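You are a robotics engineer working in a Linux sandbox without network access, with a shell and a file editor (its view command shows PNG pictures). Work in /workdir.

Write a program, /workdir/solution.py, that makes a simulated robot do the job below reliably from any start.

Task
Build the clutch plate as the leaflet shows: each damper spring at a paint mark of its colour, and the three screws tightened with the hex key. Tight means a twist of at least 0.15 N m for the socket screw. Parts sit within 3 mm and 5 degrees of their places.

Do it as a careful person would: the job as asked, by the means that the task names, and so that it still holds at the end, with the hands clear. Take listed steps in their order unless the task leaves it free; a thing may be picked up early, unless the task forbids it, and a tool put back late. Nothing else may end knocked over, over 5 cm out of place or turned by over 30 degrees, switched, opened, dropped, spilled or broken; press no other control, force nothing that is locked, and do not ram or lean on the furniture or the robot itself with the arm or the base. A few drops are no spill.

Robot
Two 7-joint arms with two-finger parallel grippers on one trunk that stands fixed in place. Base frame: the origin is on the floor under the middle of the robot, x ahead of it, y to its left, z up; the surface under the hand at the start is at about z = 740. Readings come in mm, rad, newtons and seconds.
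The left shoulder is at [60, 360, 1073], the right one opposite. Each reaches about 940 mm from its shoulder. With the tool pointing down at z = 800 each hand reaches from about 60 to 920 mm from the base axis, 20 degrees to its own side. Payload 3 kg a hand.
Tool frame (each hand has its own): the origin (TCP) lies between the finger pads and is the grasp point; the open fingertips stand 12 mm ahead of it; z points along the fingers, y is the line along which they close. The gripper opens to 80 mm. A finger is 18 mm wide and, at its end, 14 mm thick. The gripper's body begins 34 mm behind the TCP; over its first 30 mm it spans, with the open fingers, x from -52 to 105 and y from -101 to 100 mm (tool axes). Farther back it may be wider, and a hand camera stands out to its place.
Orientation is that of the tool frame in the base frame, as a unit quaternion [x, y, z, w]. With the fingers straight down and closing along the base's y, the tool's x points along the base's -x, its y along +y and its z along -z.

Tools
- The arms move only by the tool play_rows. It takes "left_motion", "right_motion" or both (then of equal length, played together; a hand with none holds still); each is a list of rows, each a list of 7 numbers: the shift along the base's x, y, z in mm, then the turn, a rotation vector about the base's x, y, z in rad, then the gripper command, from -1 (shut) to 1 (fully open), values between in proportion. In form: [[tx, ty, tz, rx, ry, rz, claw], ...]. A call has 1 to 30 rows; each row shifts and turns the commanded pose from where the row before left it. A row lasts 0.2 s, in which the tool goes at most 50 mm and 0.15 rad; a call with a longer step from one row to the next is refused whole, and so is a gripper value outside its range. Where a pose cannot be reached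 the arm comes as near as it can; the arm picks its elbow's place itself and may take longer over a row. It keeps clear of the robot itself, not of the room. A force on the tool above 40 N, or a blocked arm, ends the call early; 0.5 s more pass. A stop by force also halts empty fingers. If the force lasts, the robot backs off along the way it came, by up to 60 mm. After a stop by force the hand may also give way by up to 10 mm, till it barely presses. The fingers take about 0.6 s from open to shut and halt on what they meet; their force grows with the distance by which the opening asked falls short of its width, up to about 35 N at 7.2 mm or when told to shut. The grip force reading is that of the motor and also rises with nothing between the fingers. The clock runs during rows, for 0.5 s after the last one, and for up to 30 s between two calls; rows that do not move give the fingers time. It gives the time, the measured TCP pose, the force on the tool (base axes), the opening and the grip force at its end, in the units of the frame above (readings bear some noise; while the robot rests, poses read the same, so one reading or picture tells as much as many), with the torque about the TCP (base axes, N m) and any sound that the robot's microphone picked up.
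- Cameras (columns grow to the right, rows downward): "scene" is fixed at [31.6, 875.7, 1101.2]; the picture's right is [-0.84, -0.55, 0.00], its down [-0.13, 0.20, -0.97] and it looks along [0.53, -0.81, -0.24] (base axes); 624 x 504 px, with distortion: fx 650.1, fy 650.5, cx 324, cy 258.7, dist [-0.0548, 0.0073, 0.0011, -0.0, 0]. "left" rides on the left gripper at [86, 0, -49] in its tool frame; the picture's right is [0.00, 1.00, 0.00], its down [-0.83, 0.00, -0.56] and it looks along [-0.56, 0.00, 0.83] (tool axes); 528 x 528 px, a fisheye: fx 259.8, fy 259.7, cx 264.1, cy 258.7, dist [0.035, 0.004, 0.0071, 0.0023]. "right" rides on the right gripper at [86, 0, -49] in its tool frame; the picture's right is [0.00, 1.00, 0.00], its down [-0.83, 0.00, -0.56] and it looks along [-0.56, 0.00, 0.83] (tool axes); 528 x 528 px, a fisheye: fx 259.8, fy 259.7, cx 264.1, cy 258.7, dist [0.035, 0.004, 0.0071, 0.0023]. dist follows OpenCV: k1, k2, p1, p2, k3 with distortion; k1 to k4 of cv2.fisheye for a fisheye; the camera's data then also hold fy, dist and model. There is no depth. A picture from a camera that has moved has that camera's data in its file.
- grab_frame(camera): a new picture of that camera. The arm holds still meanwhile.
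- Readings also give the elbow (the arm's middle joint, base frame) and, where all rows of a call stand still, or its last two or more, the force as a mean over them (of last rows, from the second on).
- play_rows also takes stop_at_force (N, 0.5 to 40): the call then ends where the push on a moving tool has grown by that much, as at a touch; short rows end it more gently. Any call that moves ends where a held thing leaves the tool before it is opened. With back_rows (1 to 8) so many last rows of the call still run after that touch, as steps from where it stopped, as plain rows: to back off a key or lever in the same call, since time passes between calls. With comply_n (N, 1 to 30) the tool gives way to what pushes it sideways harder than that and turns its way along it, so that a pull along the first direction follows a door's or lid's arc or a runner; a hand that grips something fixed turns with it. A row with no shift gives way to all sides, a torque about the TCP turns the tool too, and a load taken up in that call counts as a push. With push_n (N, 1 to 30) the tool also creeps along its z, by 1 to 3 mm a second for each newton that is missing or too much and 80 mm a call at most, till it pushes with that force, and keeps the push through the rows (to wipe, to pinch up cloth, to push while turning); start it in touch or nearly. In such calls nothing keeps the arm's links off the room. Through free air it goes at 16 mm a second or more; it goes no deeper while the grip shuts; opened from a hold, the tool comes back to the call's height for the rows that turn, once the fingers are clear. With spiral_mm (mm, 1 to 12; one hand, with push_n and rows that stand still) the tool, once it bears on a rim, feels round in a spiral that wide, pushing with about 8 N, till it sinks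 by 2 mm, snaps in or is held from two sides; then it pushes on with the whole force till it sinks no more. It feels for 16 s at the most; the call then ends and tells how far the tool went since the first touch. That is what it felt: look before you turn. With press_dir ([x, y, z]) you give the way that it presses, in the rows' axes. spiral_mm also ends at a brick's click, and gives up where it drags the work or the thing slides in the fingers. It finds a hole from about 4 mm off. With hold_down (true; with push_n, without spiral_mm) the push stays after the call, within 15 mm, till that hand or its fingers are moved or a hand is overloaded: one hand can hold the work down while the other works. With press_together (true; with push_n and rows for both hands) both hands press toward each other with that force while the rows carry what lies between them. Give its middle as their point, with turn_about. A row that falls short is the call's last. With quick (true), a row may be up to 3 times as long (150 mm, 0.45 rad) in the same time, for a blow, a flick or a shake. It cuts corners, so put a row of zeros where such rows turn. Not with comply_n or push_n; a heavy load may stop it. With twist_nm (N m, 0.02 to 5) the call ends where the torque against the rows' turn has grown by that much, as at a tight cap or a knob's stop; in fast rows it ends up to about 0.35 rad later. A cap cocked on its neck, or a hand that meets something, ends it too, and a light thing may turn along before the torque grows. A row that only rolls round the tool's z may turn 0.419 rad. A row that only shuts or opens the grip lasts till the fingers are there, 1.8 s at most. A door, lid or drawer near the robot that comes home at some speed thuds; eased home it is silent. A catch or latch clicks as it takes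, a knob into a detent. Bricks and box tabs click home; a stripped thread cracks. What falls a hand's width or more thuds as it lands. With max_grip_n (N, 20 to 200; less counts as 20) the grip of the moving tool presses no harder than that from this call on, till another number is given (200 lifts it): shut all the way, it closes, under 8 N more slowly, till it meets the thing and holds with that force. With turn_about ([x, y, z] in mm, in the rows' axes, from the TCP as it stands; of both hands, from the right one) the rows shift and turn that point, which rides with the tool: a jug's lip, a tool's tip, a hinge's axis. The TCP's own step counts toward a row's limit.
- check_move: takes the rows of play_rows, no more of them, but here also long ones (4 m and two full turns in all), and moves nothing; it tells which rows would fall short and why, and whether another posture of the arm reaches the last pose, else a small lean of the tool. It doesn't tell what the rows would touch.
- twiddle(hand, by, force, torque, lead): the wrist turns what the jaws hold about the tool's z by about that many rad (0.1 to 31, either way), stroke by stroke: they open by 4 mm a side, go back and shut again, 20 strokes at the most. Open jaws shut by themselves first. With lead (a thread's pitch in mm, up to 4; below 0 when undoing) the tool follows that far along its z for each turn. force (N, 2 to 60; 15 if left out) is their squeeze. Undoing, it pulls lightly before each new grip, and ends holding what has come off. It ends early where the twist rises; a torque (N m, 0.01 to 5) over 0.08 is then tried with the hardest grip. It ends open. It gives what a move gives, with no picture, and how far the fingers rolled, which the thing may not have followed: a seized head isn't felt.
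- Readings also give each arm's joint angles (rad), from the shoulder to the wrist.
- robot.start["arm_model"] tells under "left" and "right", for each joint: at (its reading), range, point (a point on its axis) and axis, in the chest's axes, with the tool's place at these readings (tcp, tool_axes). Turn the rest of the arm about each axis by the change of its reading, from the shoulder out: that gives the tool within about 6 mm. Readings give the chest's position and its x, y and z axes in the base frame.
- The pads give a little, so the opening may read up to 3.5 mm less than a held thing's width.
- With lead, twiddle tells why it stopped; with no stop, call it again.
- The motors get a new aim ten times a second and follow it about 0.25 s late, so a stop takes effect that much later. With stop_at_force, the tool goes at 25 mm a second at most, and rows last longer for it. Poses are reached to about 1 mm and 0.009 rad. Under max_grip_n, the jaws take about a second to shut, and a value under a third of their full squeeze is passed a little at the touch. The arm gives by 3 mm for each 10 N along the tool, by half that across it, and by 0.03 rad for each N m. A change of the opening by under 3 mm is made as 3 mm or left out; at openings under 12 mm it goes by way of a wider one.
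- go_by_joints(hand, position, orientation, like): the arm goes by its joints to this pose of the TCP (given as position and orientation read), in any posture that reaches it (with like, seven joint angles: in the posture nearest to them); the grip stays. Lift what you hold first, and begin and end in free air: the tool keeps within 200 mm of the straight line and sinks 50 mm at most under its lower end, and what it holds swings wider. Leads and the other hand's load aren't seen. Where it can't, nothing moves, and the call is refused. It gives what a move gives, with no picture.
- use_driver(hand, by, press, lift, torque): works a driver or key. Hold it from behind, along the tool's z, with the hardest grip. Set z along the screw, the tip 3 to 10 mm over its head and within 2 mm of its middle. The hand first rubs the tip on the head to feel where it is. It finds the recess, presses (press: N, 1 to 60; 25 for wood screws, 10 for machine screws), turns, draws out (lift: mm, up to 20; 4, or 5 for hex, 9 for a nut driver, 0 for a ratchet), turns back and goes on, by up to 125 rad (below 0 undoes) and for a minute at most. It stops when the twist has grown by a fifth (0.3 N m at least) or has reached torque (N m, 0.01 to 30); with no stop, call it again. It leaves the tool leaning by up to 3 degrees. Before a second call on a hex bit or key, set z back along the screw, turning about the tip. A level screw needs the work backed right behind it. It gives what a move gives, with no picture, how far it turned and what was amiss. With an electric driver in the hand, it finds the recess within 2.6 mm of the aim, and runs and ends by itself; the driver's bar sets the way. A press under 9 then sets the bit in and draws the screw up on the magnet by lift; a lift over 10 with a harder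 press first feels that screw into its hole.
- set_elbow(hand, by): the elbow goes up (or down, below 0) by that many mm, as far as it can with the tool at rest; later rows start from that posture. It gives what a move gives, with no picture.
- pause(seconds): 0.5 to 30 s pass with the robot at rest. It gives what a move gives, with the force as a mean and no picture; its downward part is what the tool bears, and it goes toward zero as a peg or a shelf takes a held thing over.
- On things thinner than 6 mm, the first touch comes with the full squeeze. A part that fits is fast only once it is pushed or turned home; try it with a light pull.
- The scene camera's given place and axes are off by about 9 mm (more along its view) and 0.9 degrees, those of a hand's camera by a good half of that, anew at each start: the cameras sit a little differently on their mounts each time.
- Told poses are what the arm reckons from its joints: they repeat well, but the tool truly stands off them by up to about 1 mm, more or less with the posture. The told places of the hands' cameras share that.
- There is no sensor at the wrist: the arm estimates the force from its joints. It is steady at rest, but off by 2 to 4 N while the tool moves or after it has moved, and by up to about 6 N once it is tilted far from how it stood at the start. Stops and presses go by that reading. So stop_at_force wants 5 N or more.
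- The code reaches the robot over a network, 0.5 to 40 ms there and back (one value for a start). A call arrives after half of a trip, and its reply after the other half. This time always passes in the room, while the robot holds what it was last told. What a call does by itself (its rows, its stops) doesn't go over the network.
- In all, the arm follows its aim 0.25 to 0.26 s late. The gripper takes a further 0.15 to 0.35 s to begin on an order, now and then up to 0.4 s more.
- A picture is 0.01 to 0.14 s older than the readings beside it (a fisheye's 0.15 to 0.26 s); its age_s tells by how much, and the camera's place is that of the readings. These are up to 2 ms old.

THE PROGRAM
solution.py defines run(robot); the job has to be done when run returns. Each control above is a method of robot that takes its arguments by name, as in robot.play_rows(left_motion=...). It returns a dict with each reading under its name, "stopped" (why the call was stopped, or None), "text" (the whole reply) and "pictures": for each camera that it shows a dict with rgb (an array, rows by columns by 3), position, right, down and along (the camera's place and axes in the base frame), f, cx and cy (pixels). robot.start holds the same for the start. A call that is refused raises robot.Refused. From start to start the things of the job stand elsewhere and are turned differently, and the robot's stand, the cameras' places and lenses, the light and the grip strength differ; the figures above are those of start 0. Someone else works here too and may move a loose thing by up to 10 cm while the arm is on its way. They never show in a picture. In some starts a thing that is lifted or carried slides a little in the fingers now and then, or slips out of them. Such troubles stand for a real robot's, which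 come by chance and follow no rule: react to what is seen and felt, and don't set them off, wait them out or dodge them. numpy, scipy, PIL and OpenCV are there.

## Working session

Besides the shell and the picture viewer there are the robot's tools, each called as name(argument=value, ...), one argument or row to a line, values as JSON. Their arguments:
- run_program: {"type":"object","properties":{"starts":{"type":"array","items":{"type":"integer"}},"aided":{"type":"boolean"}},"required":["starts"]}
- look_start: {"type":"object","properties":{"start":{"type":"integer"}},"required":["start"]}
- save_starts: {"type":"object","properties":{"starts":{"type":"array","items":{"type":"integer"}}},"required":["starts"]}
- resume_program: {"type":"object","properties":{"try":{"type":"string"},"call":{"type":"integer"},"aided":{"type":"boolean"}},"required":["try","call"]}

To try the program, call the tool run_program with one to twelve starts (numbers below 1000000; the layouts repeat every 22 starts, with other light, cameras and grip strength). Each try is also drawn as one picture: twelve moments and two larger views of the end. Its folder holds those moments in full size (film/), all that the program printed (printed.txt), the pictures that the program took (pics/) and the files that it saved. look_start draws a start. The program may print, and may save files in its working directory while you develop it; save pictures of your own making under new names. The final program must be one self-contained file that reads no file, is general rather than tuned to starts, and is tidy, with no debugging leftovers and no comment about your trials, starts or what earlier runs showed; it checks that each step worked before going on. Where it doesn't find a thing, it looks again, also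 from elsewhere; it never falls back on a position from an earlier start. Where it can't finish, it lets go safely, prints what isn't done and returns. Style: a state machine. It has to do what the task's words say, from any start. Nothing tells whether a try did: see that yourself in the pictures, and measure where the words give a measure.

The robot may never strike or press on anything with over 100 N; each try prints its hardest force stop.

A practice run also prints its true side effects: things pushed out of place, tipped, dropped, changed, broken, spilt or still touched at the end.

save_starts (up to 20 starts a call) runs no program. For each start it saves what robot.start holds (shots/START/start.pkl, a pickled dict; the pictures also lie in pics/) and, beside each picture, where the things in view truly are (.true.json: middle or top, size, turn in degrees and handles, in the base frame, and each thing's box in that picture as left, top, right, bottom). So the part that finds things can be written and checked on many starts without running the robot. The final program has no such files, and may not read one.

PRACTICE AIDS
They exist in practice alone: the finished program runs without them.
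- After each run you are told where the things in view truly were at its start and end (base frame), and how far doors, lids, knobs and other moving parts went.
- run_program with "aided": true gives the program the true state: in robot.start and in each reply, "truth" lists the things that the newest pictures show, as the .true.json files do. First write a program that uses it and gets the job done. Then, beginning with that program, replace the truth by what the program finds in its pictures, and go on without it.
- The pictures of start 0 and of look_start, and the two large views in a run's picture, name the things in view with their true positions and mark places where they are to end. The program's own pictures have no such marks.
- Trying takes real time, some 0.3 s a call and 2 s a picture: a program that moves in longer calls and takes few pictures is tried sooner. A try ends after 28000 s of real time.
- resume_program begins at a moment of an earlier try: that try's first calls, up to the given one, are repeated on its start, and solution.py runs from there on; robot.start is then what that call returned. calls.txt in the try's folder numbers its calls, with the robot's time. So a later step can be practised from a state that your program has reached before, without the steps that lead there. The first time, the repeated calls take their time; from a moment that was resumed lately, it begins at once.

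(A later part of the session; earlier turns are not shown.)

```bash
cd /workdir; ls; wc -l src/*.py; cat dev/hook_slip.txt; cat dev/mk.sh; cat dev/z_debug.py
```

```text
dev
pics
runs
shots
solution.py
src
start0
v
  120 src/a_head.py
  199 src/b_vision.py
  197 src/c_shapes.py
  113 src/d_parts.py
  127 src/e_room.py
  295 src/f_arm.py
  653 src/h_job.py
 1704 total
_S = dict(armed=False, n=0, rng=None, todo=None)
_follow, _swing = Arm.follow, Arm.swing
def _shed(a, poses):
    _S['armed'] = False; a.opening = a.width + 8; _log('   ! TESTSLIP the held thing left the tool', place_of(a.goal))
    _follow(a, poses); a.wait(0.5); a.opening = 0; a.play([np.zeros(6)]); a.goal = a.pose
def _f(a, poses, **k):
    if a.load and _S['armed'] and len(poses) > 3 and not k and apart(poses[0], poses[-1]) > 40:
        n = int(np.clip(_S['rng'].uniform(0.1, 1.15) * len(poses), 0, len(poses)) - 2)
        if n > 0 and not _follow(a, poses[:n]): return False
        _shed(a, poses[max(n, 0):max(n, 0) + 2]); return False
    return _follow(a, poses, **k)
def _w(a, pose, joints):
    if a.load and _S['armed']:
        q = a.joints + (joints - a.joints) * min(1, _S['rng'].uniform(0.1, 1.1))
        if _swing(a, a.reach(q), q): _shed(a, [a.goal]); raise Trouble('test slip')
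    return _swing(a, pose, joints)
Arm.follow, Arm.swing = _f, _w
def HOOK(job, state):
    name = state.__name__
    if _S['rng'] is None: _S['rng'] = np.random.default_rng(int(job.robot.start['pictures']['scene']['rgb'].sum()))
    if name == 'next_step':
        _S['n'] = 0
        if job.todo[0].kind is KEY: return None
    _S['armed'] = False
    if name == 'place':
        k = job.arm.load.kind; p = (0.45 if 'spring' in k.name else 0.55 if k is SCREW else 0.95) if _S['n'] == 0 else 0.3 if _S['n'] == 1 else 0
        _S['armed'] = _S['rng'].random() < p; _S['n'] += _S['armed']
    if name == 'run_down':
        def quick():
            pose = job.gauge_screw(job.arm.disc @ job.step.pose); return job.tick_off(pose)
        return quick
    if job.setbacks >= 7 and job.todo[0].kind not in (HUB, COVER, WASHER) and not job.arm.load:
        _log('SKIPPED', job.todo[0].kind.name); print('skipped', job.todo[0].kind.name, _D['calls']); job.todo = job.todo[1:]; job.setbacks = 0; return HOOK(job, job.next_step)
    return state
PATIENCE = 9
#!/bin/bash
# mk.sh [extra python]
cd /workdir; cat src/[a-z]_*.py dev/z_debug.py > solution.py; echo "$1" >> solution.py; python3 -c "import solution"


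# ======== dev only
import pickle, time, traceback, os
np.set_printoptions(precision=1, suppress=True, linewidth=250)
_D = dict(t=0.0, calls=0, looks=[], log=None, job=None, truth=None, n=0)
def _log(*a):
    if _D['log'] is None: _D['log'] = open('log.txt', 'a')
    print(f"{_D['calls']:4d} {_D['t']:6.1f}", *a, file=_D['log'], flush=True)
def _name(shape):
    for k, v in globals().items():
        if v is shape and k.isupper(): return k
        if isinstance(v, Kind) and v.shape is shape: return v.name
    return 'shape'
class _Robot:
    def __init__(s, r): s.r = r; s.start = r.start; s.Refused = r.Refused
    def __getattr__(s, n):
        f = getattr(s.r, n)
        def g(**k):
            _D['calls'] += 1
            try: r = f(**k)
            except s.Refused as e: _log('REFUSED', n, e); raise
            _D['t'] = r.get('clock', _D['t']); _D['reply'] = r if 'clock' in r else _D.get('reply')
            if 'truth' in r and n == 'grab_frame': _D['truth'] = r['truth']
            extra = [l for l in r['text'].split('\n') if not l.startswith(('left_', 'right_', 'chest', 'clock', 'stopped', 'left joints', 'right joints', 'stops so far')) and n != 'grab_frame']
            if r.get('stopped') or extra: _log('   !', n, str(r.get('stopped'))[:90], str(extra)[:300])
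            return r
        return g
_fit = fit
def fit(views, shape, pose, play, *a, **k):
    p, q = _fit(views, shape, pose, play, *a, **k); d = inverse(pose) @ p
    if a and a[0] == (6, 3): return p, q
    _log('   fit', _name(shape), [getattr(v, 'n', -1) for v in views], f'q={q:.2f}', place_of(p), 'd', place_of(p) - place_of(pose), 'deg', np.degrees(rotation_of(d)))
    _D['looks'].append(('fit', _name(shape), [getattr(v, 'n', -1) for v in views], pose, p, q))
    return p, q
_spot = spot
def spot(view, shape, *a, **k):
    r = _spot(view, shape, *a, **k); _log('   spot', _name(shape), [(round(float(s), 2), place_of(p)[:2].round().tolist()) for s, p in r[:6]]); return r
_dark = dark_spots
def dark_spots(view, *a):
    r = _dark(view, *a); _log('   dark', [(round(float(s), 2), place_of(p)[:2].round().tolist()) for s, p in r[:7]]); return r
_mi = Missed.__init__
def _missed(s, *a): _mi(s, *a); _log('  MISSED', *a)
Missed.__init__ = _missed
def _wrap(cls, name, after):
    f = getattr(cls, name)
    def g(self, *a, **k):
        r = f(self, *a, **k); after(self, r, *a, **k); return r
    g.__name__ = name; setattr(cls, name, g)
def _looked(arm, v):
    v.n = _D['calls']; _D['looks'].append(('look', v.n, arm.side, arm.pose, arm.mount, arm.gain, arm.disc, arm.load and (arm.load.kind.name, arm.load.pose), _D['truth']))
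    tr = ''
    if arm.load and _D['truth']:
        T = [t for t in _D['truth'] if t['name'].split()[-1] == arm.load.kind.name.split()[-1]]
        if T:
            t = min(T, key=lambda t: length(t['centre'] - place_of(arm.pose))); tr = f"truth-load {t['centre'] - place_of(arm.pose @ arm.load.pose)} y{t['yaw']} t{t['tilt']}"
    _log('  look', arm.side, place_of(arm.pose), 'w', arm.width, tr)
_wrap(Arm, 'look', _looked)
_wrap(Arm, 'travel', lambda a, r, p, *x, **k: _log('  travel', a.side, place_of(p), 'yaw', round(np.degrees(bearing(-p[:3, 0]))), 'tilt', round(np.degrees(np.arccos(-p[2, 2] * 0.999999))), a.joints))
_wrap(Arm, 'feel', lambda a, r, p, *x, **k: _log('  feel', place_of(p), 'off', place_of(a.pose) - place_of(p), 'F', _D['reply'][a.side + '_ft_force'], 'w', a.width))
_wrap(Arm, 'grip', lambda a, r, w: _log('  grip', a.side, round(w, 1), '->', a.width))
_wrap(Arm, 'turn', lambda a, r, ang, *x, **k: _log('  turn', round(ang, 2), 'off', place_of(a.pose) - place_of(a.goal), 'z', a.pose[2, 3], 'F', _D['reply'][a.side + '_ft_force'], 'M', _D['reply'][a.side + '_moment'], 'w', a.width, 'q7', round(a.joints[6], 2), r))
_wrap(Job, 'pat', lambda j, r, *a: _log('  pat', round(r, 1)))
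_wrap(Job, 'wind', lambda j, r, *a, **k: _log('  wind', r, 'depth %.1f' % j.depth(), 'stroke %.1f' % j.stroke))
def _screws():
    return [(t['centre'], t['yaw'], t['tilt']) for t in (_D['truth'] or []) if t['name'] in ('socket screw', 'long hex key') and t['centre'][2] > 785]
_mk = measure_key
def measure_key(view, tool, held):
    r = _mk(view, tool, held); T = [t for t in (_D['truth'] or []) if t['name'] == 'long hex key']
    _log('  key', 'tip in tool', carry(r, -KEY_LENGTH * Z), 'handle', place_of(r), 'err', T and carry(inverse(tool @ r), T[0]['centre']), _screws()); return r
_wrap(Job, 'aim_key', lambda j, r: _log('  touch depth %.1f' % j.depth(), 'tip off', carry(j.arm.pose @ j.arm.load.pose, -KEY_LENGTH * Z) - j.socket, 'socket', j.socket, _screws()))
_wrap(Job, 'take_aim', lambda j, r, p: _log('  aim', p.kind.name, place_of(p.pose), 'axis', np.degrees([bearing(p.pose[:3, 0]), np.arcsin(p.pose[2, 0] * .99999)]), 'cost %.1f' % r.cost, 'hold', ([h is r.hold for h in p.kind.holds] + [True]).index(True), round(r.hold.cost, 1), 'slant', round(np.degrees(slant_of(r.pose))), 'truth', [(t['centre'], t['tilt']) for t in (_D['truth'] or []) if t['name'].split()[-1] == p.kind.name.split()[-1] and length(t['centre'] - place_of(p.pose)) < 25]))
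def _dump():
    j = _D['job']
    pickle.dump(_D['looks'], open('looks.pkl', 'wb'))
def _state(j):
    P = lambda L: [(p.kind.name, p.pose, p.hold and tuple(p.hold)) for p in L]
    return dict(room=j.room and (j.room.disc, P(j.room.built), P(j.room.loose)), todo=P(j.todo), step=[s is j.step for s in j.todo], parked=set(j.parked), side=j.arm and j.arm.side,
                arms={s: (a.mount, a.gain, a.disc, a.opening, a.goal, a.load and P([a.load])) for s, a in j.arms.items()},
                extra={k: __import__("copy").copy(v) for k, v in vars(j).items() if k not in ('robot', 'room', 'todo', 'parked', 'arm', 'arms', 'target', 'views', 'step', 'faults') and not callable(v)})
def _restore(j, d):
    K = {v.name: v for v in globals().values() if isinstance(v, Kind)}; P = lambda L: [Part(K[n], p, w and Hold(*w)) for n, p, w in L]
    j.room = Room(d['room'][0]); j.room.built, j.room.loose = P(d['room'][1]), P(d['room'][2]); j.todo = P(d['todo']); j.parked = d['parked']; j.arm = j.arms[d['side']]
    vars(j).update(d['extra']); j.step = next((s for s, f in zip(j.todo, d['step']) if f), None)
    for s, a in j.arms.items():
        a.mount, a.gain, a.disc, a.opening, a.goal, l = d['arms'][s]; a.load = l and P(l)[0]; a.room = j.room
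def run(robot):
    t0 = time.time(); states = {}; trouble_count = []
    robot = _Robot(robot)
    if RESUME:
        d = pickle.load(open(f'/workdir/runs/{RESUME[0]}/states.pkl', 'rb')); now = robot.start; robot.start = d['start']
        job = Job(robot); _restore(job, d[RESUME[1]]); state = getattr(job, d[RESUME[1]]['state']); _D['calls'] = RESUME[1]
        for a in job.arms.values(): a.note(now if 'clock' in now else d[RESUME[1]]['reply'])
    else:
        job = Job(robot); state = job.find_disc
    states['start'] = {k: v for k, v in robot.start.items()}
    _D['job'] = job
    try:
        while state and job.setbacks < PATIENCE:
            state = HOOK(job, state)
            if not state: break
            _log('STATE', state.__name__, job.todo[0].kind.name if job.todo else '', len(job.todo))
            states[_D['calls']] = dict(_state(job), state=state.__name__, reply={k: v for k, v in (_D.get('reply') or {}).items() if k != 'pictures'})
            try: state = state()
            except job.faults as trouble:
                _log('TROUBLE', trouble); trouble_count.append(f"{_D['calls']}:{str(trouble)[:50]}"); job.setbacks += 1; state = job.recover
            _dump(); pickle.dump(states, open('states.pkl', 'wb'))
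        if state: job.give_up()
        job.clear_hands(); _log('END')
    except Exception:
        _log(traceback.format_exc()); print('CRASH', traceback.format_exc()[-300:])
    _dump(); print(f"t={_D['t']:.0f} real={time.time() - t0:.0f}", trouble_count[:6])
RESUME = None
def HOOK(job, state): return state
```

```bash
cd /workdir; sed -n 1,420p src/h_job.py
```

```text
# ---------------------------------------------------------------- the job

LOOKOUTS = {'left': [(-50, 310), (60, 400), (-120, 420), (-20, 0), (-120, 150), (-70, -200)],
            'right': [(-70, -240), (60, -340), (-120, -380), (-20, 0), (-120, -100), (-70, 200)]}
SEARCH = [0 * X, *0.9 * heading(round_the_clock(6)), *1.7 * heading(round_the_clock(12))]
SIDEWAYS = (0, 1, 1, 0, 0, 0)
HEAD_TOP = 10 * X  # the top of a screw in its own frame
SEATED_HEAD = 802.6  # its level when the screw is home
LEFT_FOR_KEY = 1.6  # how far above that the fingers leave it
SOCKET_DEPTH = 4.9
TWIST = 0.3
PATIENCE = 12  # setbacks that one step may have


def measure(room, part, views):
    """The pose of a part from several views; the first of them gave its rough place."""
    if part.kind is SCREW:
        return measure_screw(room, part, views)
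    shape, eye = part.kind.shape, views[0].eye
    pose, share = fit(views, shape, part.pose, shape.play)
    if share < shape.sure:
        turns = [frame(turn=rotation_of(part.pose)) @ lean for lean in (frame(), *shape.leans)]
        starts = [along_sight(frame(place_of(part.pose)) @ turn, eye, resting(part.kind, 0 * Z, turn, level)[2, 3])
                  for level in room.surfaces(part) for turn in turns]
        rough = sorted((fit(views, shape, start, shape.play, (6, 3)) for start in starts), key=lambda item: -item[1])
        fine = [fit(views, shape, start, shape.play) for start, _ in rough[:4]]
        pose, share = max([(pose, share), *fine], key=lambda item: item[1])
    return confirm(room.seated(Part(part.kind, shape.steadied(pose))), shape, views)


def measure_screw(room, part, views):
    for hole in room.holes():
        if apart(hole, part.pose) < 9:
            pose, share = fit(views, SCREW_HEAD, hole, SIDEWAYS, (3, 2))
            if share > SCREW_HEAD.sure:
                return confirm(Part(SCREW, pose), SCREW_HEAD, views)
    rough = sweep(views, SCREW.shape, place_of(part.pose), room.surfaces(part))
    pose, share = fit(views, SCREW.shape, rough, SCREW.shape.play, (3, 2, 2))
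    if share < 0.42:
        raise Missed('what was sighted is no screw')
    return confirm(room.seated(Part(SCREW, SCREW.shape.steadied(pose))), SCREW.shape, views)


def confirm(part, shape, views):
    """The part at its exact place on its level, if the last view still shows it there."""
    pose = fit(views, shape, part.pose, np.c_[part.pose[:2, :3], np.zeros((2, 3))], (3, 2))[0]
    if fit(views[-1:], shape, pose, [0.3, 0.3, 0.3, 0, 0, 0], (3,))[1] < (0.35 if part.kind is SCREW else 0.18):
        raise Missed(f'the {part.kind.name} is not where it was seen')
    return Part(part.kind, pose)


def measure_key(view, tool, held):
    """The key's pose in the jaws: slid to where the handle's end shows, and swung to where the tip shows."""
    shape = KEY_SHAFT
    for reaches in ((16, 8, 4, 2), (4, 2)):
        start = fit([view], KEY_HANDLE, tool @ held, (6, 0, 0, 0, 0, 0), reaches)[0] @ UPRIGHT
        shaft, share = fit([view], shape, start, shape.play)
        if share < shape.sure:
            rough = max((fit([view], shape, start @ lean, shape.play, (6, 3)) for lean in shape.leans), key=lambda item: item[1])
            shaft, share = fit([view], shape, rough[0], shape.play)
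        if share < shape.sure:
            raise Missed('the tip of the key does not show')
        held = inverse(tool) @ shaft @ inverse(UPRIGHT)
        along = unit(np.cross(Y, held[:3, 2]))
        held[:3, :2] = np.c_[along, np.cross(held[:3, 2], along)]
    return held


def righted(load):
    """The key as it would hang if it had not swung in the jaws."""
    return load._replace(pose=frame(place_of(load.pose), rotation_of(inverse(load.hold.pose))))


def key_on(point, load, yaw=0.0):
    """The hand's pose with the key upright and its tip at a point."""
    return frame(point + KEY_LENGTH * Z, yaw * Z) @ inverse(load.pose)


class Job:
    """The state machine. Each state is a method that returns the next one."""

    def __init__(self, robot):
        self.robot, self.room = robot, None
        self.faults = (Trouble, robot.Refused, cv2.error, ValueError)  # the last two from views that show nothing to fit
        self.arms = {side: Arm(robot, side) for side in ('left', 'right')}
        self.arm, self.parked = None, set()
        self.todo, self.untightened = [], []
        self.step = None  # the step whose seat the part in hand goes to
        self.target, self.views = None, []  # the grasp that is planned, and the views that it rests on
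        self.socket, self.stroke, self.misses = None, 0, 0  # where the key turns, and how far at a time
        self.setbacks, self.lost_at = 0, None
        self.doubts = 0  # how often the part has been checked since it was last taken
        self.vacant = []  # seats that have been felt to be empty since then

    def use(self, side):
        """Work with this arm, the other being out of the way."""
        for other in self.arms.keys() - self.parked - {side}:
            self.arms[other].park()
        self.arm, self.parked = self.arms[side], self.arms.keys() - {side}
        if self.arm.disc is not None:
            self.room.disc = self.arm.disc
        return self.arm

    # ---- getting ready

    def find_disc(self):
        left = self.arms['left']
        views = [View(picture, told_pose(picture)) for picture in map(self.robot.start['pictures'].get, self.arms)]
        for place in ((520, 200, 1080), (680, 150, 1080), None):
            found = [item for view in views for item in spot(view, WINDOWS, (600, 0, DISC_LEVEL), 260, 3)]
            score, pose = max(found, key=lambda item: item[0], default=(0, None))
            if score > 0.55:
                break
            if place is None:
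                raise Trouble('the clutch disc is not in sight')
            left.glide(hand_pose(place))
            views = [left.look()]
        self.room = Room(frame(place_of(pose), wrapped(rotation_of(pose)[2], np.pi / 3) * Z))
        for arm in self.arms.values():
            arm.room = self.room
        return self.calibrate

    def calibrate(self):
        """Learn where each camera truly sits, and read the paint marks."""
        for side in ('left', 'right'):
            if self.arms[side].disc is not None:
                continue
            arm, views, tools = self.use(side), [], []
            for yaw, slant, aside in ((-1.2, 0.2, 0), (0, 0.35, 0.4), (0, 0.35, -0.4), (1.2, 0.2, 0)):
                views.append(arm.look_at(place_of(self.room.disc), 180 + 15 * self.setbacks, yaw, 2, slant, aside))
                tools.append(arm.pose)
            arm.mount, disc = calibrate(views, tools, arm.mount, self.room.disc)
            bare_steel = np.vstack([radius * heading(round_the_clock(60)) for radius in (32, 72)])
            arm.gain = 100 / np.median([view.colours_at(carry(disc, bare_steel)) for view in views], (0, 1))
            marks = np.median([view.colours_at(carry(disc, MARK_RADIUS * heading(SIXTHS))) for view in views], 0)
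            colours = [RED_SPRING if hue(c, RED) > hue(c, YELLOW) else YELLOW_SPRING for c in marks * arm.gain]
            if colours.count(RED_SPRING) != 3:
                raise Trouble('the paint marks cannot be read')
            arm.disc = self.room.disc = disc
            self.room.built = [Part(KEY, disc @ KEY_IN_STAND)]
            self.todo = leaflet(colours)
        return self.next_step

    def next_step(self):
        self.setbacks, self.doubts, self.vacant = 0, 0, []
        for arm in self.arms.values():
            arm.failures = []
        if self.todo and self.todo[0].kind is KEY:
            self.room.loose += [part for part in self.room.built if part.kind is KEY]
            self.room.built = [part for part in self.room.built if part.kind is not KEY]
        return self.find if self.todo else None

    # ---- planning

    def grasp(self, part):
        """The easiest grasp of a part that also lets the hand do the next thing with it."""
        kind, best = part.kind, NO_CHOICE
        maps = self.room.maps(self.room.others(part.pose))
        groups = [[Choice(hold.cost, part.pose @ kind.alike @ hold.pose, hold, part)] for hold in kind.holds]
        stood_up = part.pose[2, 0] > 0.99 and part.pose[2, 3] > DISC_LEVEL
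        if kind is SCREW and not stood_up:
            groups += [[Choice(hold.cost, part.pose @ hold.pose, hold, part) for hold in pinches(part.pose, pitch)]
                       for pitch in (0, 0.15, -0.15, 0.3, -0.3, 0.45, -0.45)]
        for group in groups:
            options = [option._replace(cost=option.cost + self.reluctance(option.pose)) for option in group]
            hold = group[0].hold
            choice = self.arm.choose(options, hand_points(hold.opening, hold.opening - hold.width), maps, min(best.cost, 50))
            if choice is not NO_CHOICE:
                load = Part(kind, inverse(choice.hold.pose), choice.hold)
                cost = choice.cost + self.release(load, best.cost - choice.cost, not stood_up).cost
                best = min(best, choice._replace(cost=cost + (self.effort(load) if kind is KEY else 0)), key=cost_of)
        return best

    def reluctance(self, poses):
        """A cost for turning the hand far, and for a low slant."""
        return 0.1 * turn_between(poses, self.arm.goal) + 100 * (slant_of(poses) > 0.9)

    def open_steps(self, kind):
        """The steps that come next; like parts may go in in any order."""
        return list(takewhile(lambda step: step.kind is kind, self.todo))

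    def release(self, load, limit=np.inf, may_rest=True):
        """The easiest pose from which a load can be let go: on its seat, or a screw also where it can be taken better."""
        kind, best = load.kind, NO_CHOICE
        if load.hold.give < 3:
            options = []
            for step in self.open_steps(kind):
                poses = self.arm.disc @ step.pose @ kind.alike @ inverse(load.pose)
                options += [Choice(extra / 4 + 100 * (slant_of(poses) > 0.45), shifted(poses, (kind.drop + extra) * Z), part=step)
                            for extra in (0, 2, 6, 8, 11)]
            best = self.arm.choose(options, hand_points(round(load.hold.width + 4)), [(self.room.heights(1), 0)], 50)
        if kind is SCREW and may_rest:
            for rests in (stands(), beds(SCREW))[load.hold.give > 3:]:
                if min(cost for cost, _ in rests) < min(best.cost, limit):
                    best = min(best, self.put_down(load, rests, min(best.cost, limit)), key=cost_of)
        return best

    def put_down(self, load, rests, limit=np.inf):
        """The easiest pose in which a load can be put down in one of these ways."""
        options = [Choice(cost, shifted(self.arm.disc @ rest, 3 * Z) @ load.kind.alike @ inverse(load.pose))
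                   for cost, rest in rests]
        maps = self.room.maps(self.room.loose, (20, 6))
        return self.arm.choose(options, hand_with(load, load.hold.opening), maps, limit)

    def effort(self, load):
        """A cost for the strokes that the key, so held, needs at the screws."""
        heights = self.room.heights(4)
        poses = [key_on(carry(self.arm.disc @ screw, HEAD_TOP), load) for screw in self.untightened]
        return sum(4 / angle if angle > 1.3 else 50 for _, angle in (self.arm.stroke(pose, heights) for pose in poses))

    def take_aim(self, part):
        self.target = self.grasp(part)
        if self.target is NO_CHOICE:
            raise Missed(f'the {part.kind.name} cannot be grasped there')
        return self.target

    # ---- finding and taking a part

    def note_parts(self, view, centre, half):
        """Bring the room's loose parts up to date within a square."""
        room, wanted = self.room, [step.kind for step in self.todo]
        kinds = {kind.name: kind for kind in wanted if kind is wanted[0] or (kind.pat and kind.side == self.arm.side)}
        room.loose = [part for part in room.loose
                      if part.kind.name not in kinds or np.abs(place_of(part.pose) - centre)[:2].max() > half]
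        for kind in kinds.values():
            middle = np.r_[centre[:2], centre[2] + kind.rest]
            sighted = dark_spots(view, middle, half) if kind is SCREW else spot(view, kind.shape, middle, half)
            parts = [room.settled(Part(kind, pose), view.eye) for _, pose in sighted]
            room.loose += [part for part in parts if self.is_new(part)][:wanted.count(kind) + 2 * (kind is SCREW)]

    def is_new(self, part):
        """Whether what was sighted lies on the table and is none of the parts that are built in."""
        x = carry(inverse(self.room.disc), place_of(part.pose))[0]
        known = [other.pose for other in self.room.built if other.kind is part.kind and part.kind is not WASHER]
        return TABLE_EDGE + 4 < x < 175 and all(apart(other, part.pose) > 13 for other in known + self.vacant)

    def survey(self, centre):
        y = carry(inverse(self.room.disc), centre)[1]
        arm = self.use(self.arm.side if abs(y) < 160 else 'left' if y > 0 else 'right')
        self.note_parts(arm.look_at(centre, 300), centre, 210)

    def find(self):
        """Look for the next part, farther and farther afield, till one is found that a hand can take."""
        kind, tried = self.todo[0].kind, []
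        for centre in [self.lost_at, *[self.room.at(place, 0) for place in LOOKOUTS[kind.side]]]:
            if centre is not None:
                with suppress(Missed):
                    self.survey(self.room.ground(centre))
            first = self.arm.side if self.setbacks else kind.side
            for side in sorted(self.arms, key=lambda side: (len(self.arms[side].failures) // 2, side != first)):
                parts = [part for part in self.room.loose if part.kind is kind
                         and not any(side == other and apart(pose, part.pose) < 10 for other, pose in tried)]
                if parts:
                    self.use(side)
                for grasp, part in sorted(zip(map(self.grasp, parts), parts), key=self.urgency):
                    tried.append((side, part.pose))
                    with suppress(Missed):
                        return self.inspect(part, grasp)
        raise Trouble(f'no {kind.name} is within reach')

    def urgency(self, candidate):
        """What lies on the disc is taken first, then what is easiest."""
        grasp, part = candidate
        return apart(part.pose, self.room.disc) > DISC_RADIUS, grasp.cost

    def inspect(self, part, grasp):
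        """Look at a part from close by and plan its grasp."""
        arm, room, (kind, pose, _) = self.arm, self.room, part
        yaw = 0 if grasp is NO_CHOICE or kind is SCREW else bearing(-grasp.pose[:3, 0])
        self.views = [arm.look_at(place_of(pose), 150, yaw)]
        self.note_parts(self.views[0], place_of(pose) - kind.rest * Z, 50)
        near = [part for part in room.loose if part.kind is kind and apart(part.pose, pose) < 22]
        if not near and (kind is SCREW or not self.setbacks):
            raise Missed(f'the {kind.name} is not where it was seen')
        rough = min(near, key=lambda part: apart(part.pose, pose), default=part)  # it may lean too much to be spotted
        if kind is SCREW or grasp is NO_CHOICE or self.setbacks:
            self.views += [arm.look_at(place_of(rough.pose), 100, yaw, 0.6, 0.5, aside) for aside in (0.7, -0.7)]
            part = measure(room, rough, self.views)
            if not self.is_new(part):
                raise Missed(f'what was sighted is no loose {kind.name}')
        else:
            part = Part(kind, fit(self.views, kind.shape, rough.pose, [4, 4, 0, 0, 0, 10])[0])
        room.loose = [part, *[other for other in room.others(part.pose) if other is not rough]]
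        self.lost_at = None
        for step in self.open_steps(kind):
            seat = arm.disc @ step.pose
            if apart(seat, part.pose) < 3 and kind is not KEY:
                self.step = step
                if kind is SCREW:
                    return self.run_down
                if self.doubts < 2:
                    return self.check
                if part.pose[2, 3] < seat[2, 3] + 2 and self.grasp(part) is NO_CHOICE:
                    return self.tick_off(seat)
        self.take_aim(part)
        return self.pick

    def pick(self):
        arm, grasp = self.arm, self.target
        arm.grip(grasp.hold.opening)
        arm.travel(shifted(grasp.pose, 32 * Z))
        grasp = self.take_aim(measure(self.room, grasp.part, [*self.views, arm.look()]))
        self.close_on(grasp)
        self.doubts, self.vacant = 0, []
        way_out = self.room.way_out(grasp.part)
        if way_out.any():
            arm.lift(3)
            arm.glide(shifted(arm.goal, way_out), 8)
        arm.lift(45 if arm.load.kind is KEY else 30)
        self.check_load(arm.look())
        if arm.load.kind is KEY:
            return self.gauge_key
        self.draw_in()
        return self.place

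    def draw_in(self):
        """Bring a load away from the table's edge while it is still low, round what stands in the way."""
        arm, heights, points = self.arm, self.room.heights(6, self.room.loose), self.arm.points()
        gap = carry(inverse(self.room.disc), place_of(arm.goal))[0] - TABLE_EDGE
        for aside in (0, 40, -40, 80, -80) if gap < 70 else ():
            corners = [shifted(arm.goal, (x, y, 10)) for x, y in ((0, 0), (0, aside), (110 - gap, aside))]
            way = np.vstack([np.linspace(*corners[:2], 8), np.linspace(*corners[1:], 10)])
            if all(self.room.headroom(heights, carry(pose, points)) > 6 and arm.strain(pose) < np.inf for pose in way):
                for corner in corners:
                    arm.glide(corner, 20)
                return

    def close_on(self, grasp):
        arm, (kind, pose, _), hold = self.arm, grasp.part, grasp.hold
        arm.grip(hold.opening)
        if turn_between(grasp.pose, arm.goal) > 0.5:
            arm.travel(shifted(grasp.pose, 32 * Z))
        arm.glide(shifted(grasp.pose, 22 * Z))
        arm.failures.append(grasp.pose)
        if arm.feel(shifted(grasp.pose, -hold.plunge * Z), 9, 5) > 2.5 + hold.plunge:
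            raise Trouble(f'the fingers met something on their way to the {kind.name}')
        arm.grip(0)
        if abs(arm.width - hold.width) > hold.give:
            arm.grip(hold.opening)
            raise Trouble(f'the jaws did not close rightly on the {kind.name}')
        arm.failures.pop()
        held = inverse(arm.pose) @ grasp.pose @ inverse(hold.pose)
        held[1, 3] = inverse(hold.pose)[1, 3]
        if isinstance(kind.shape, Rod):
            held[:3, :3] = hold.pose[:3, :3].T
        arm.load = Part(kind, held, hold)
        self.room.loose = self.room.others(pose)

    def check_load(self, view):
        """See that the part is still in the jaws. Follow a screw or the key if it has turned or slid there."""
        arm, (kind, held, hold) = self.arm, self.arm.load
        if abs(arm.width - hold.width) > hold.give:
            raise Trouble(f'the {kind.name} is no longer rightly in the jaws')
        pose = arm.pose @ held
        if kind is KEY:
            with suppress(Missed):
                pose = arm.pose @ measure_key(view, arm.pose, held)
        elif kind is SCREW and hold.give < 3:
            slide, swing = np.r_[2 * pose[2, :3], 0, 0, 0], (0, 0, 0.6, 0, 10, 0)
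            seen, share = fit([view], SCREW.shape, pose, [slide, swing], (10, 6, 3, 2))
            if share > 0.55 and (turn_between(seen, pose) > 0.12 or abs(seen[2, 3] - pose[2, 3]) > 1):
                pose = seen
        arm.load = arm.load._replace(pose=inverse(arm.pose) @ pose)

    # ---- putting a part in

    def place(self):
        arm, kind = self.arm, self.arm.load.kind
        load = righted(arm.load) if kind is KEY else arm.load
        release = self.release(load)
        if release is NO_CHOICE:
            raise Trouble(f'the {kind.name} cannot be put in as it is held')
        if release.part is None:
            self.set_down(release.pose)
            return self.find
        self.step = release.part
        arm.travel(shifted(release.pose, kind.entry * Z))
        view = arm.look()
        self.check_load(view)
        pose = shifted(release.pose @ load.pose @ inverse(arm.load.pose), self.drift(view))
        height = kind.entry
        for offset in SEARCH:
            arm.glide(shifted(pose, offset + height * Z))
            left = arm.feel(shifted(pose, offset - 0.5 * Z))
            if left < kind.leeway:
                break
            height = left + 6
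            arm.lift(6)
        else:
            raise Trouble(f'the {kind.name} does not go in')
        self.let_go(6)
        return self.run_down if kind is SCREW else self.check

    def drift(self, view):
        """How far the disc lies from its known place, as the arm sees it in its present posture."""
        disc, share = fit([view], MARKS, self.arm.disc, [1, 1, 0, 0, 0, 0], (3, 2))
        return (place_of(disc) - place_of(self.arm.disc)) * (share > 0.25)

    def let_go(self, play):
        arm = self.arm
        self.room.loose.insert(0, Part(arm.load.kind, arm.pose @ arm.load.pose))
        arm.grip(arm.width + play)
        arm.load = None
        arm.lift(30)

    def set_down(self, pose):
        """Put the load down on a free place."""
        arm = self.arm
        self.setbacks += 0.5
        arm.travel(shifted(pose, 12 * Z))
        self.check_load(arm.look())
        arm.feel(shifted(pose, -7 * Z), 6, 2)
        self.let_go(12)

    def pat(self, top, opening):
        """Press lightly with the fingertips on what stands at a point. Returns how much higher than that it is."""
        arm = self.arm
        poses = np.array([hand_pose(top, yaw, pitch) @ frame((9 * np.sign(pitch), 0, -12))
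                          for yaw in round_the_clock(12) for pitch in (0, 0.2, -0.2, 0.4, -0.4)])
        options = [Choice(turn_between(poses, arm.goal) + 2 * (slant_of(poses) > 0.1), poses)]
```

```bash
cd /workdir; sed -n 420,660p src/h_job.py
```

```text
        options = [Choice(turn_between(poses, arm.goal) + 2 * (slant_of(poses) > 0.1), poses)]
        pose = arm.choose(options, hand_points(opening), self.room.maps()).pose
        if pose is None:
            raise Missed(f'the {arm.side} hand cannot reach the seat')
        arm.grip(opening)
        arm.travel(shifted(pose, 12 * Z))
        excess = arm.feel(shifted(pose, -6 * Z), 10) - 6
        arm.lift(25)
        return excess

    def check(self):
        """Feel that the part lies flat on its seat, and see that it is there and rightly turned."""
        arm, (kind, seat, _) = self.arm, self.step
        seat = arm.disc @ seat
        self.doubts += 1
        excess = self.pat(place_of(seat) + kind.pat[1] * Z, kind.pat[0]) if kind.pat else 0
        if excess < -2.5:
            self.rule_out(seat)
        view = arm.look_at(place_of(seat), 130, bearing(-arm.goal[:3, 0]))
        shape, slack = STEEL_ON_STEEL.get(kind.name, kind.shape), kind.tolerance / 3
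        pose, share = fit([view], shape, seat, slack * np.array([1, 1, 1, 0, 0, 2]), (round(6 * slack), 6, 3, 2))
        miss = length((carry(pose, shape.hull) - carry(seat, shape.hull))[:, :2]).max()
        if abs(excess) > 1.7 or share < 0.15 or miss > kind.tolerance:
            raise Trouble(f'the {kind.name} does not sit rightly')
        return self.tick_off(seat)

    def rule_out(self, seat):
        self.vacant.append(seat)
        self.room.loose = self.room.others(seat)
        raise Trouble(f'there is no {self.step.kind.name} on its seat')

    def tick_off(self, pose):
        self.room.loose = self.room.others(pose)
        self.room.built.append(Part(self.step.kind, pose))
        self.todo = [step for step in self.todo if step is not self.step]
        return self.next_step

    # ---- the screws

    def run_down(self):
        """Start the screw with the fingers and run it down till it stands a little short of the cover."""
        angles = {side: self.finger_stroke(arm, self.step.pose)[1] for side, arm in self.arms.items()}
        arm = self.use(self.arm.side if angles[self.arm.side] > 2.5 else max(angles, key=angles.get))
        screw = self.gauge_screw(arm.disc @ self.step.pose)
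        turns = (carry(screw, HEAD_TOP)[2] - SEATED_HEAD - LEFT_FOR_KEY) / LEAD
        if turns < 0.7:
            self.untightened.append(inverse(arm.disc) @ screw)
            return self.tick_off(screw)
        self.setbacks += 1
        start, stroke = self.finger_stroke(arm, inverse(arm.disc) @ screw)
        if stroke < 1:
            raise Trouble('the screw cannot be run down')
        count = int(np.ceil(2 * np.pi * turns / stroke))
        angle = 2 * np.pi * turns / count
        arm.travel(shifted(start, 20 * Z))
        arm.feel(start, 9, 5)
        for index in range(count):
            if index:
                arm.turn(-angle, place_of(screw), step=0.4)
            arm.grip(0)
            turned_well = abs(arm.width - 12.2) < 2 and arm.turn(angle, place_of(screw), LEAD, 0.4)
            arm.grip(20)
            if not turned_well:
                raise Trouble('the screw does not turn in the fingers')
        arm.lift(20)
        return self.run_down

    def finger_stroke(self, arm, screw):
        return arm.stroke(hand_pose(place_of(arm.disc @ screw) + 15 * Z), self.room.heights(4))

    def gauge_screw(self, screw):
        """Feel how high a screw stands in its post, and see just where."""
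        arm = self.arm
        self.lost_at = place_of(screw)
        excess = self.pat(place_of(screw) + 6 * Z, 0) - 4
        if excess < -9:
            self.rule_out(screw)
        arm.grip(20)
        pose, share = fit([arm.look()], SCREW_HEAD, shifted(screw, excess * Z), SIDEWAYS, (3, 2))
        if share < 0.45 or apart(pose, screw) > 2.5 or excess > 2:
            raise Trouble('the screw does not stand in its post')
        self.lost_at = None
        return pose

    def gauge_key(self):
        """Feel on the disc's facing how deep the key sits in the jaws, and see there where its tip is."""
        arm = self.arm
        wanted = self.plan_stroke() if self.untightened else arm.goal
        places = carry(arm.disc, FACING_RADIUS * heading(round_the_clock(18)) + (FACING_LEVEL - DISC_LEVEL) * Z)
        poses = np.array([key_on(place, arm.load, yaw) for place in places for yaw in round_the_clock(18)])
        options = [Choice(apart(poses, wanted) / 40 + turn_between(poses, wanted), poses)]
        touch = arm.choose(options, hand_points(24), self.room.maps(margins=[4])).pose
        if touch is None:
            raise Missed('the key does not reach the disc')
        arm.travel(shifted(touch, 22 * Z))
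        arm.failures.append(touch)
        arm.glide(shifted(touch, 9 * Z))
        held = arm.load.pose @ frame((10 - arm.feel(shifted(touch, -10 * Z), 5, 2)) * Z)
        held[2, 3] = np.clip(held[2, 3], -2, 10)
        arm.lift(8)
        arm.load = arm.load._replace(pose=measure_key(arm.look(), arm.pose, held))
        arm.failures.pop()
        return self.aim_key if self.untightened else self.place

    def plan_stroke(self):
        """The hand's pose at the beginning of the widest stroke on the next screw."""
        arm = self.arm
        self.socket = carry(arm.disc @ self.untightened[0], HEAD_TOP)
        start, self.stroke = arm.stroke(key_on(self.socket, arm.load), self.room.heights(4))
        return start

    def aim_key(self):
        """See the screw from right above it, and set the key on it; after misses a little off the middle."""
        arm, start = self.arm, self.plan_stroke()
        arm.travel(shifted(start, 30 * Z))
        screw, share = fit([arm.look()], SCREW_HEAD, arm.disc @ self.untightened[0], SIDEWAYS, (4, 3, 2))
        if share < 0.35:
            raise Missed('the screw does not show')
        self.socket = carry(screw, HEAD_TOP) + SEARCH[self.misses // 2 % 7]
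        pose = key_on(self.socket, arm.load, bearing((start @ arm.load.pose)[:3, 0]))
        arm.glide(shifted(pose, 3 * Z))
        arm.feel(shifted(pose, -7.5 * Z), 5, 1.5)
        return self.drive

    def drive(self):
        """One stroke of the key. Lightly pressed, it drops into the hexagon as it begins to turn."""
        arm, width, left, tight = self.arm, self.arm.width, self.stroke, False
        while self.depth() < 4 and left > max(0.4, self.stroke - 3) and not tight:
            tight = self.wind(min(left, 1.25), push_n=3, press_dir=[0, 0, -1])
            left -= 1.25
            if self.depth() < 4 and not tight:
                arm.feel(shifted(arm.goal, (self.depth() - 6) * Z), 5, 1.5)
        inside = tight or 2.8 < self.depth() < 7
        tight = tight or (inside and self.wind(left))
        sunk = np.clip(self.depth() - SOCKET_DEPTH * inside, -1, 1.5)
        self.untightened[0][2, 3] -= min(sunk, self.socket[2] - SEATED_HEAD)
        arm.turn(-0.12 - max(arm.width - width, 0) / 16, self.socket)
        if inside:
            self.right_key()
        arm.lift(30, 6)
        self.misses = 0 if inside else self.misses + 1
        self.setbacks += 0.3 if inside else 0.5
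        if tight:
            self.untightened.pop(0)
            self.setbacks = 0
        return self.gauge_key

    def right_key(self):
        """Undo the key's swing in the jaws by turning the hand round the handle while the socket holds the tip."""
        arm, load = self.arm, righted(self.arm.load)
        if turn_between(load.pose, arm.load.pose) > 0.04:
            arm.slide(arm.goal @ arm.load.pose @ inverse(load.pose))
            arm.load = load

    def depth(self):
        """How far the key's tip lies under the top of the screw."""
        return self.socket[2] - carry(self.arm.pose @ self.arm.load.pose, -KEY_LENGTH * Z)[2]

    def wind(self, angle, **options):
        """Turn the key in the screw. Tells whether it has come tight, so that the handle pries the jaws apart."""
        arm, axis, pried = self.arm, self.socket, self.arm.width + 0.6
        while angle > 0.1 and arm.width < pried:
            start = arm.pose
            if arm.turn(angle, axis, LEAD, 0.1, twist_nm=TWIST, **options):
                break
            angle -= rotation_of(start @ inverse(arm.pose))[2] % (2 * np.pi) + 0.25
            if arm.width < pried:
                arm.turn(0.25, axis, step=0.05)
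        return arm.width >= pried

    # ---- trouble and the end

    def recover(self):
        """Free the hand, put down what it may still hold, and take up the step again."""
        arm = self.arm
        if any(other.disc is None for other in self.arms.values()):
            return self.calibrate if self.room else self.find_disc
        arm.wait(1)
        if arm.load and arm.width < 3:
            self.lost_at = np.r_[place_of(arm.pose)[:2], BOARD_LEVEL]
            arm.load = None
        arm.raise_elbow()
        arm.slide(shifted(arm.goal, 30 * Z), 10)
        if arm.load and arm.load.kind is KEY:
            return self.gauge_key
        if arm.load:
            self.put_away()
        return self.find

    def give_up(self):
        """Say what is not done, and let go of the load where it does no harm."""
        arm = self.arm
        undone = [step.kind.name for step in self.todo or leaflet([RED_SPRING, YELLOW_SPRING] * 3)]
        print('Not in place:', ', '.join(undone) + '.', 'Screws put in but not tightened:', len(self.untightened))
        for attempt in (self.put_away, self.lower):
            if arm and arm.load:
                with suppress(*self.faults):
                    attempt()

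    def put_away(self):
        """Return the key to its stand, or lay another load on a free place."""
        arm, load = self.arm, self.arm.load
        arm.load = load._replace(hold=load.hold._replace(width=arm.width))
        if load.kind is KEY:
            self.place()
        elif (pose := self.put_down(arm.load, beds(load.kind)).pose) is not None:
            self.set_down(pose)
        else:
            raise Trouble(f'there is no free place for the {load.kind.name}')

    def lower(self):
        """Let go of the load on whatever lies under it."""
        arm = self.arm
        arm.feel(shifted(arm.goal, (TABLE_LEVEL - arm.goal[2, 3]) * Z), 6, 20)
        self.let_go(12)

    def clear_hands(self):
        if self.arm:
            with suppress(*self.faults):
                self.arm.park()


def run(robot):
    job = Job(robot)
    state = job.find_disc
    while state and job.setbacks < PATIENCE:
        try:
            state = state()
        except job.faults:
            job.setbacks += 1
            state = job.recover
    if state:
        job.give_up()
    job.clear_hands()
```

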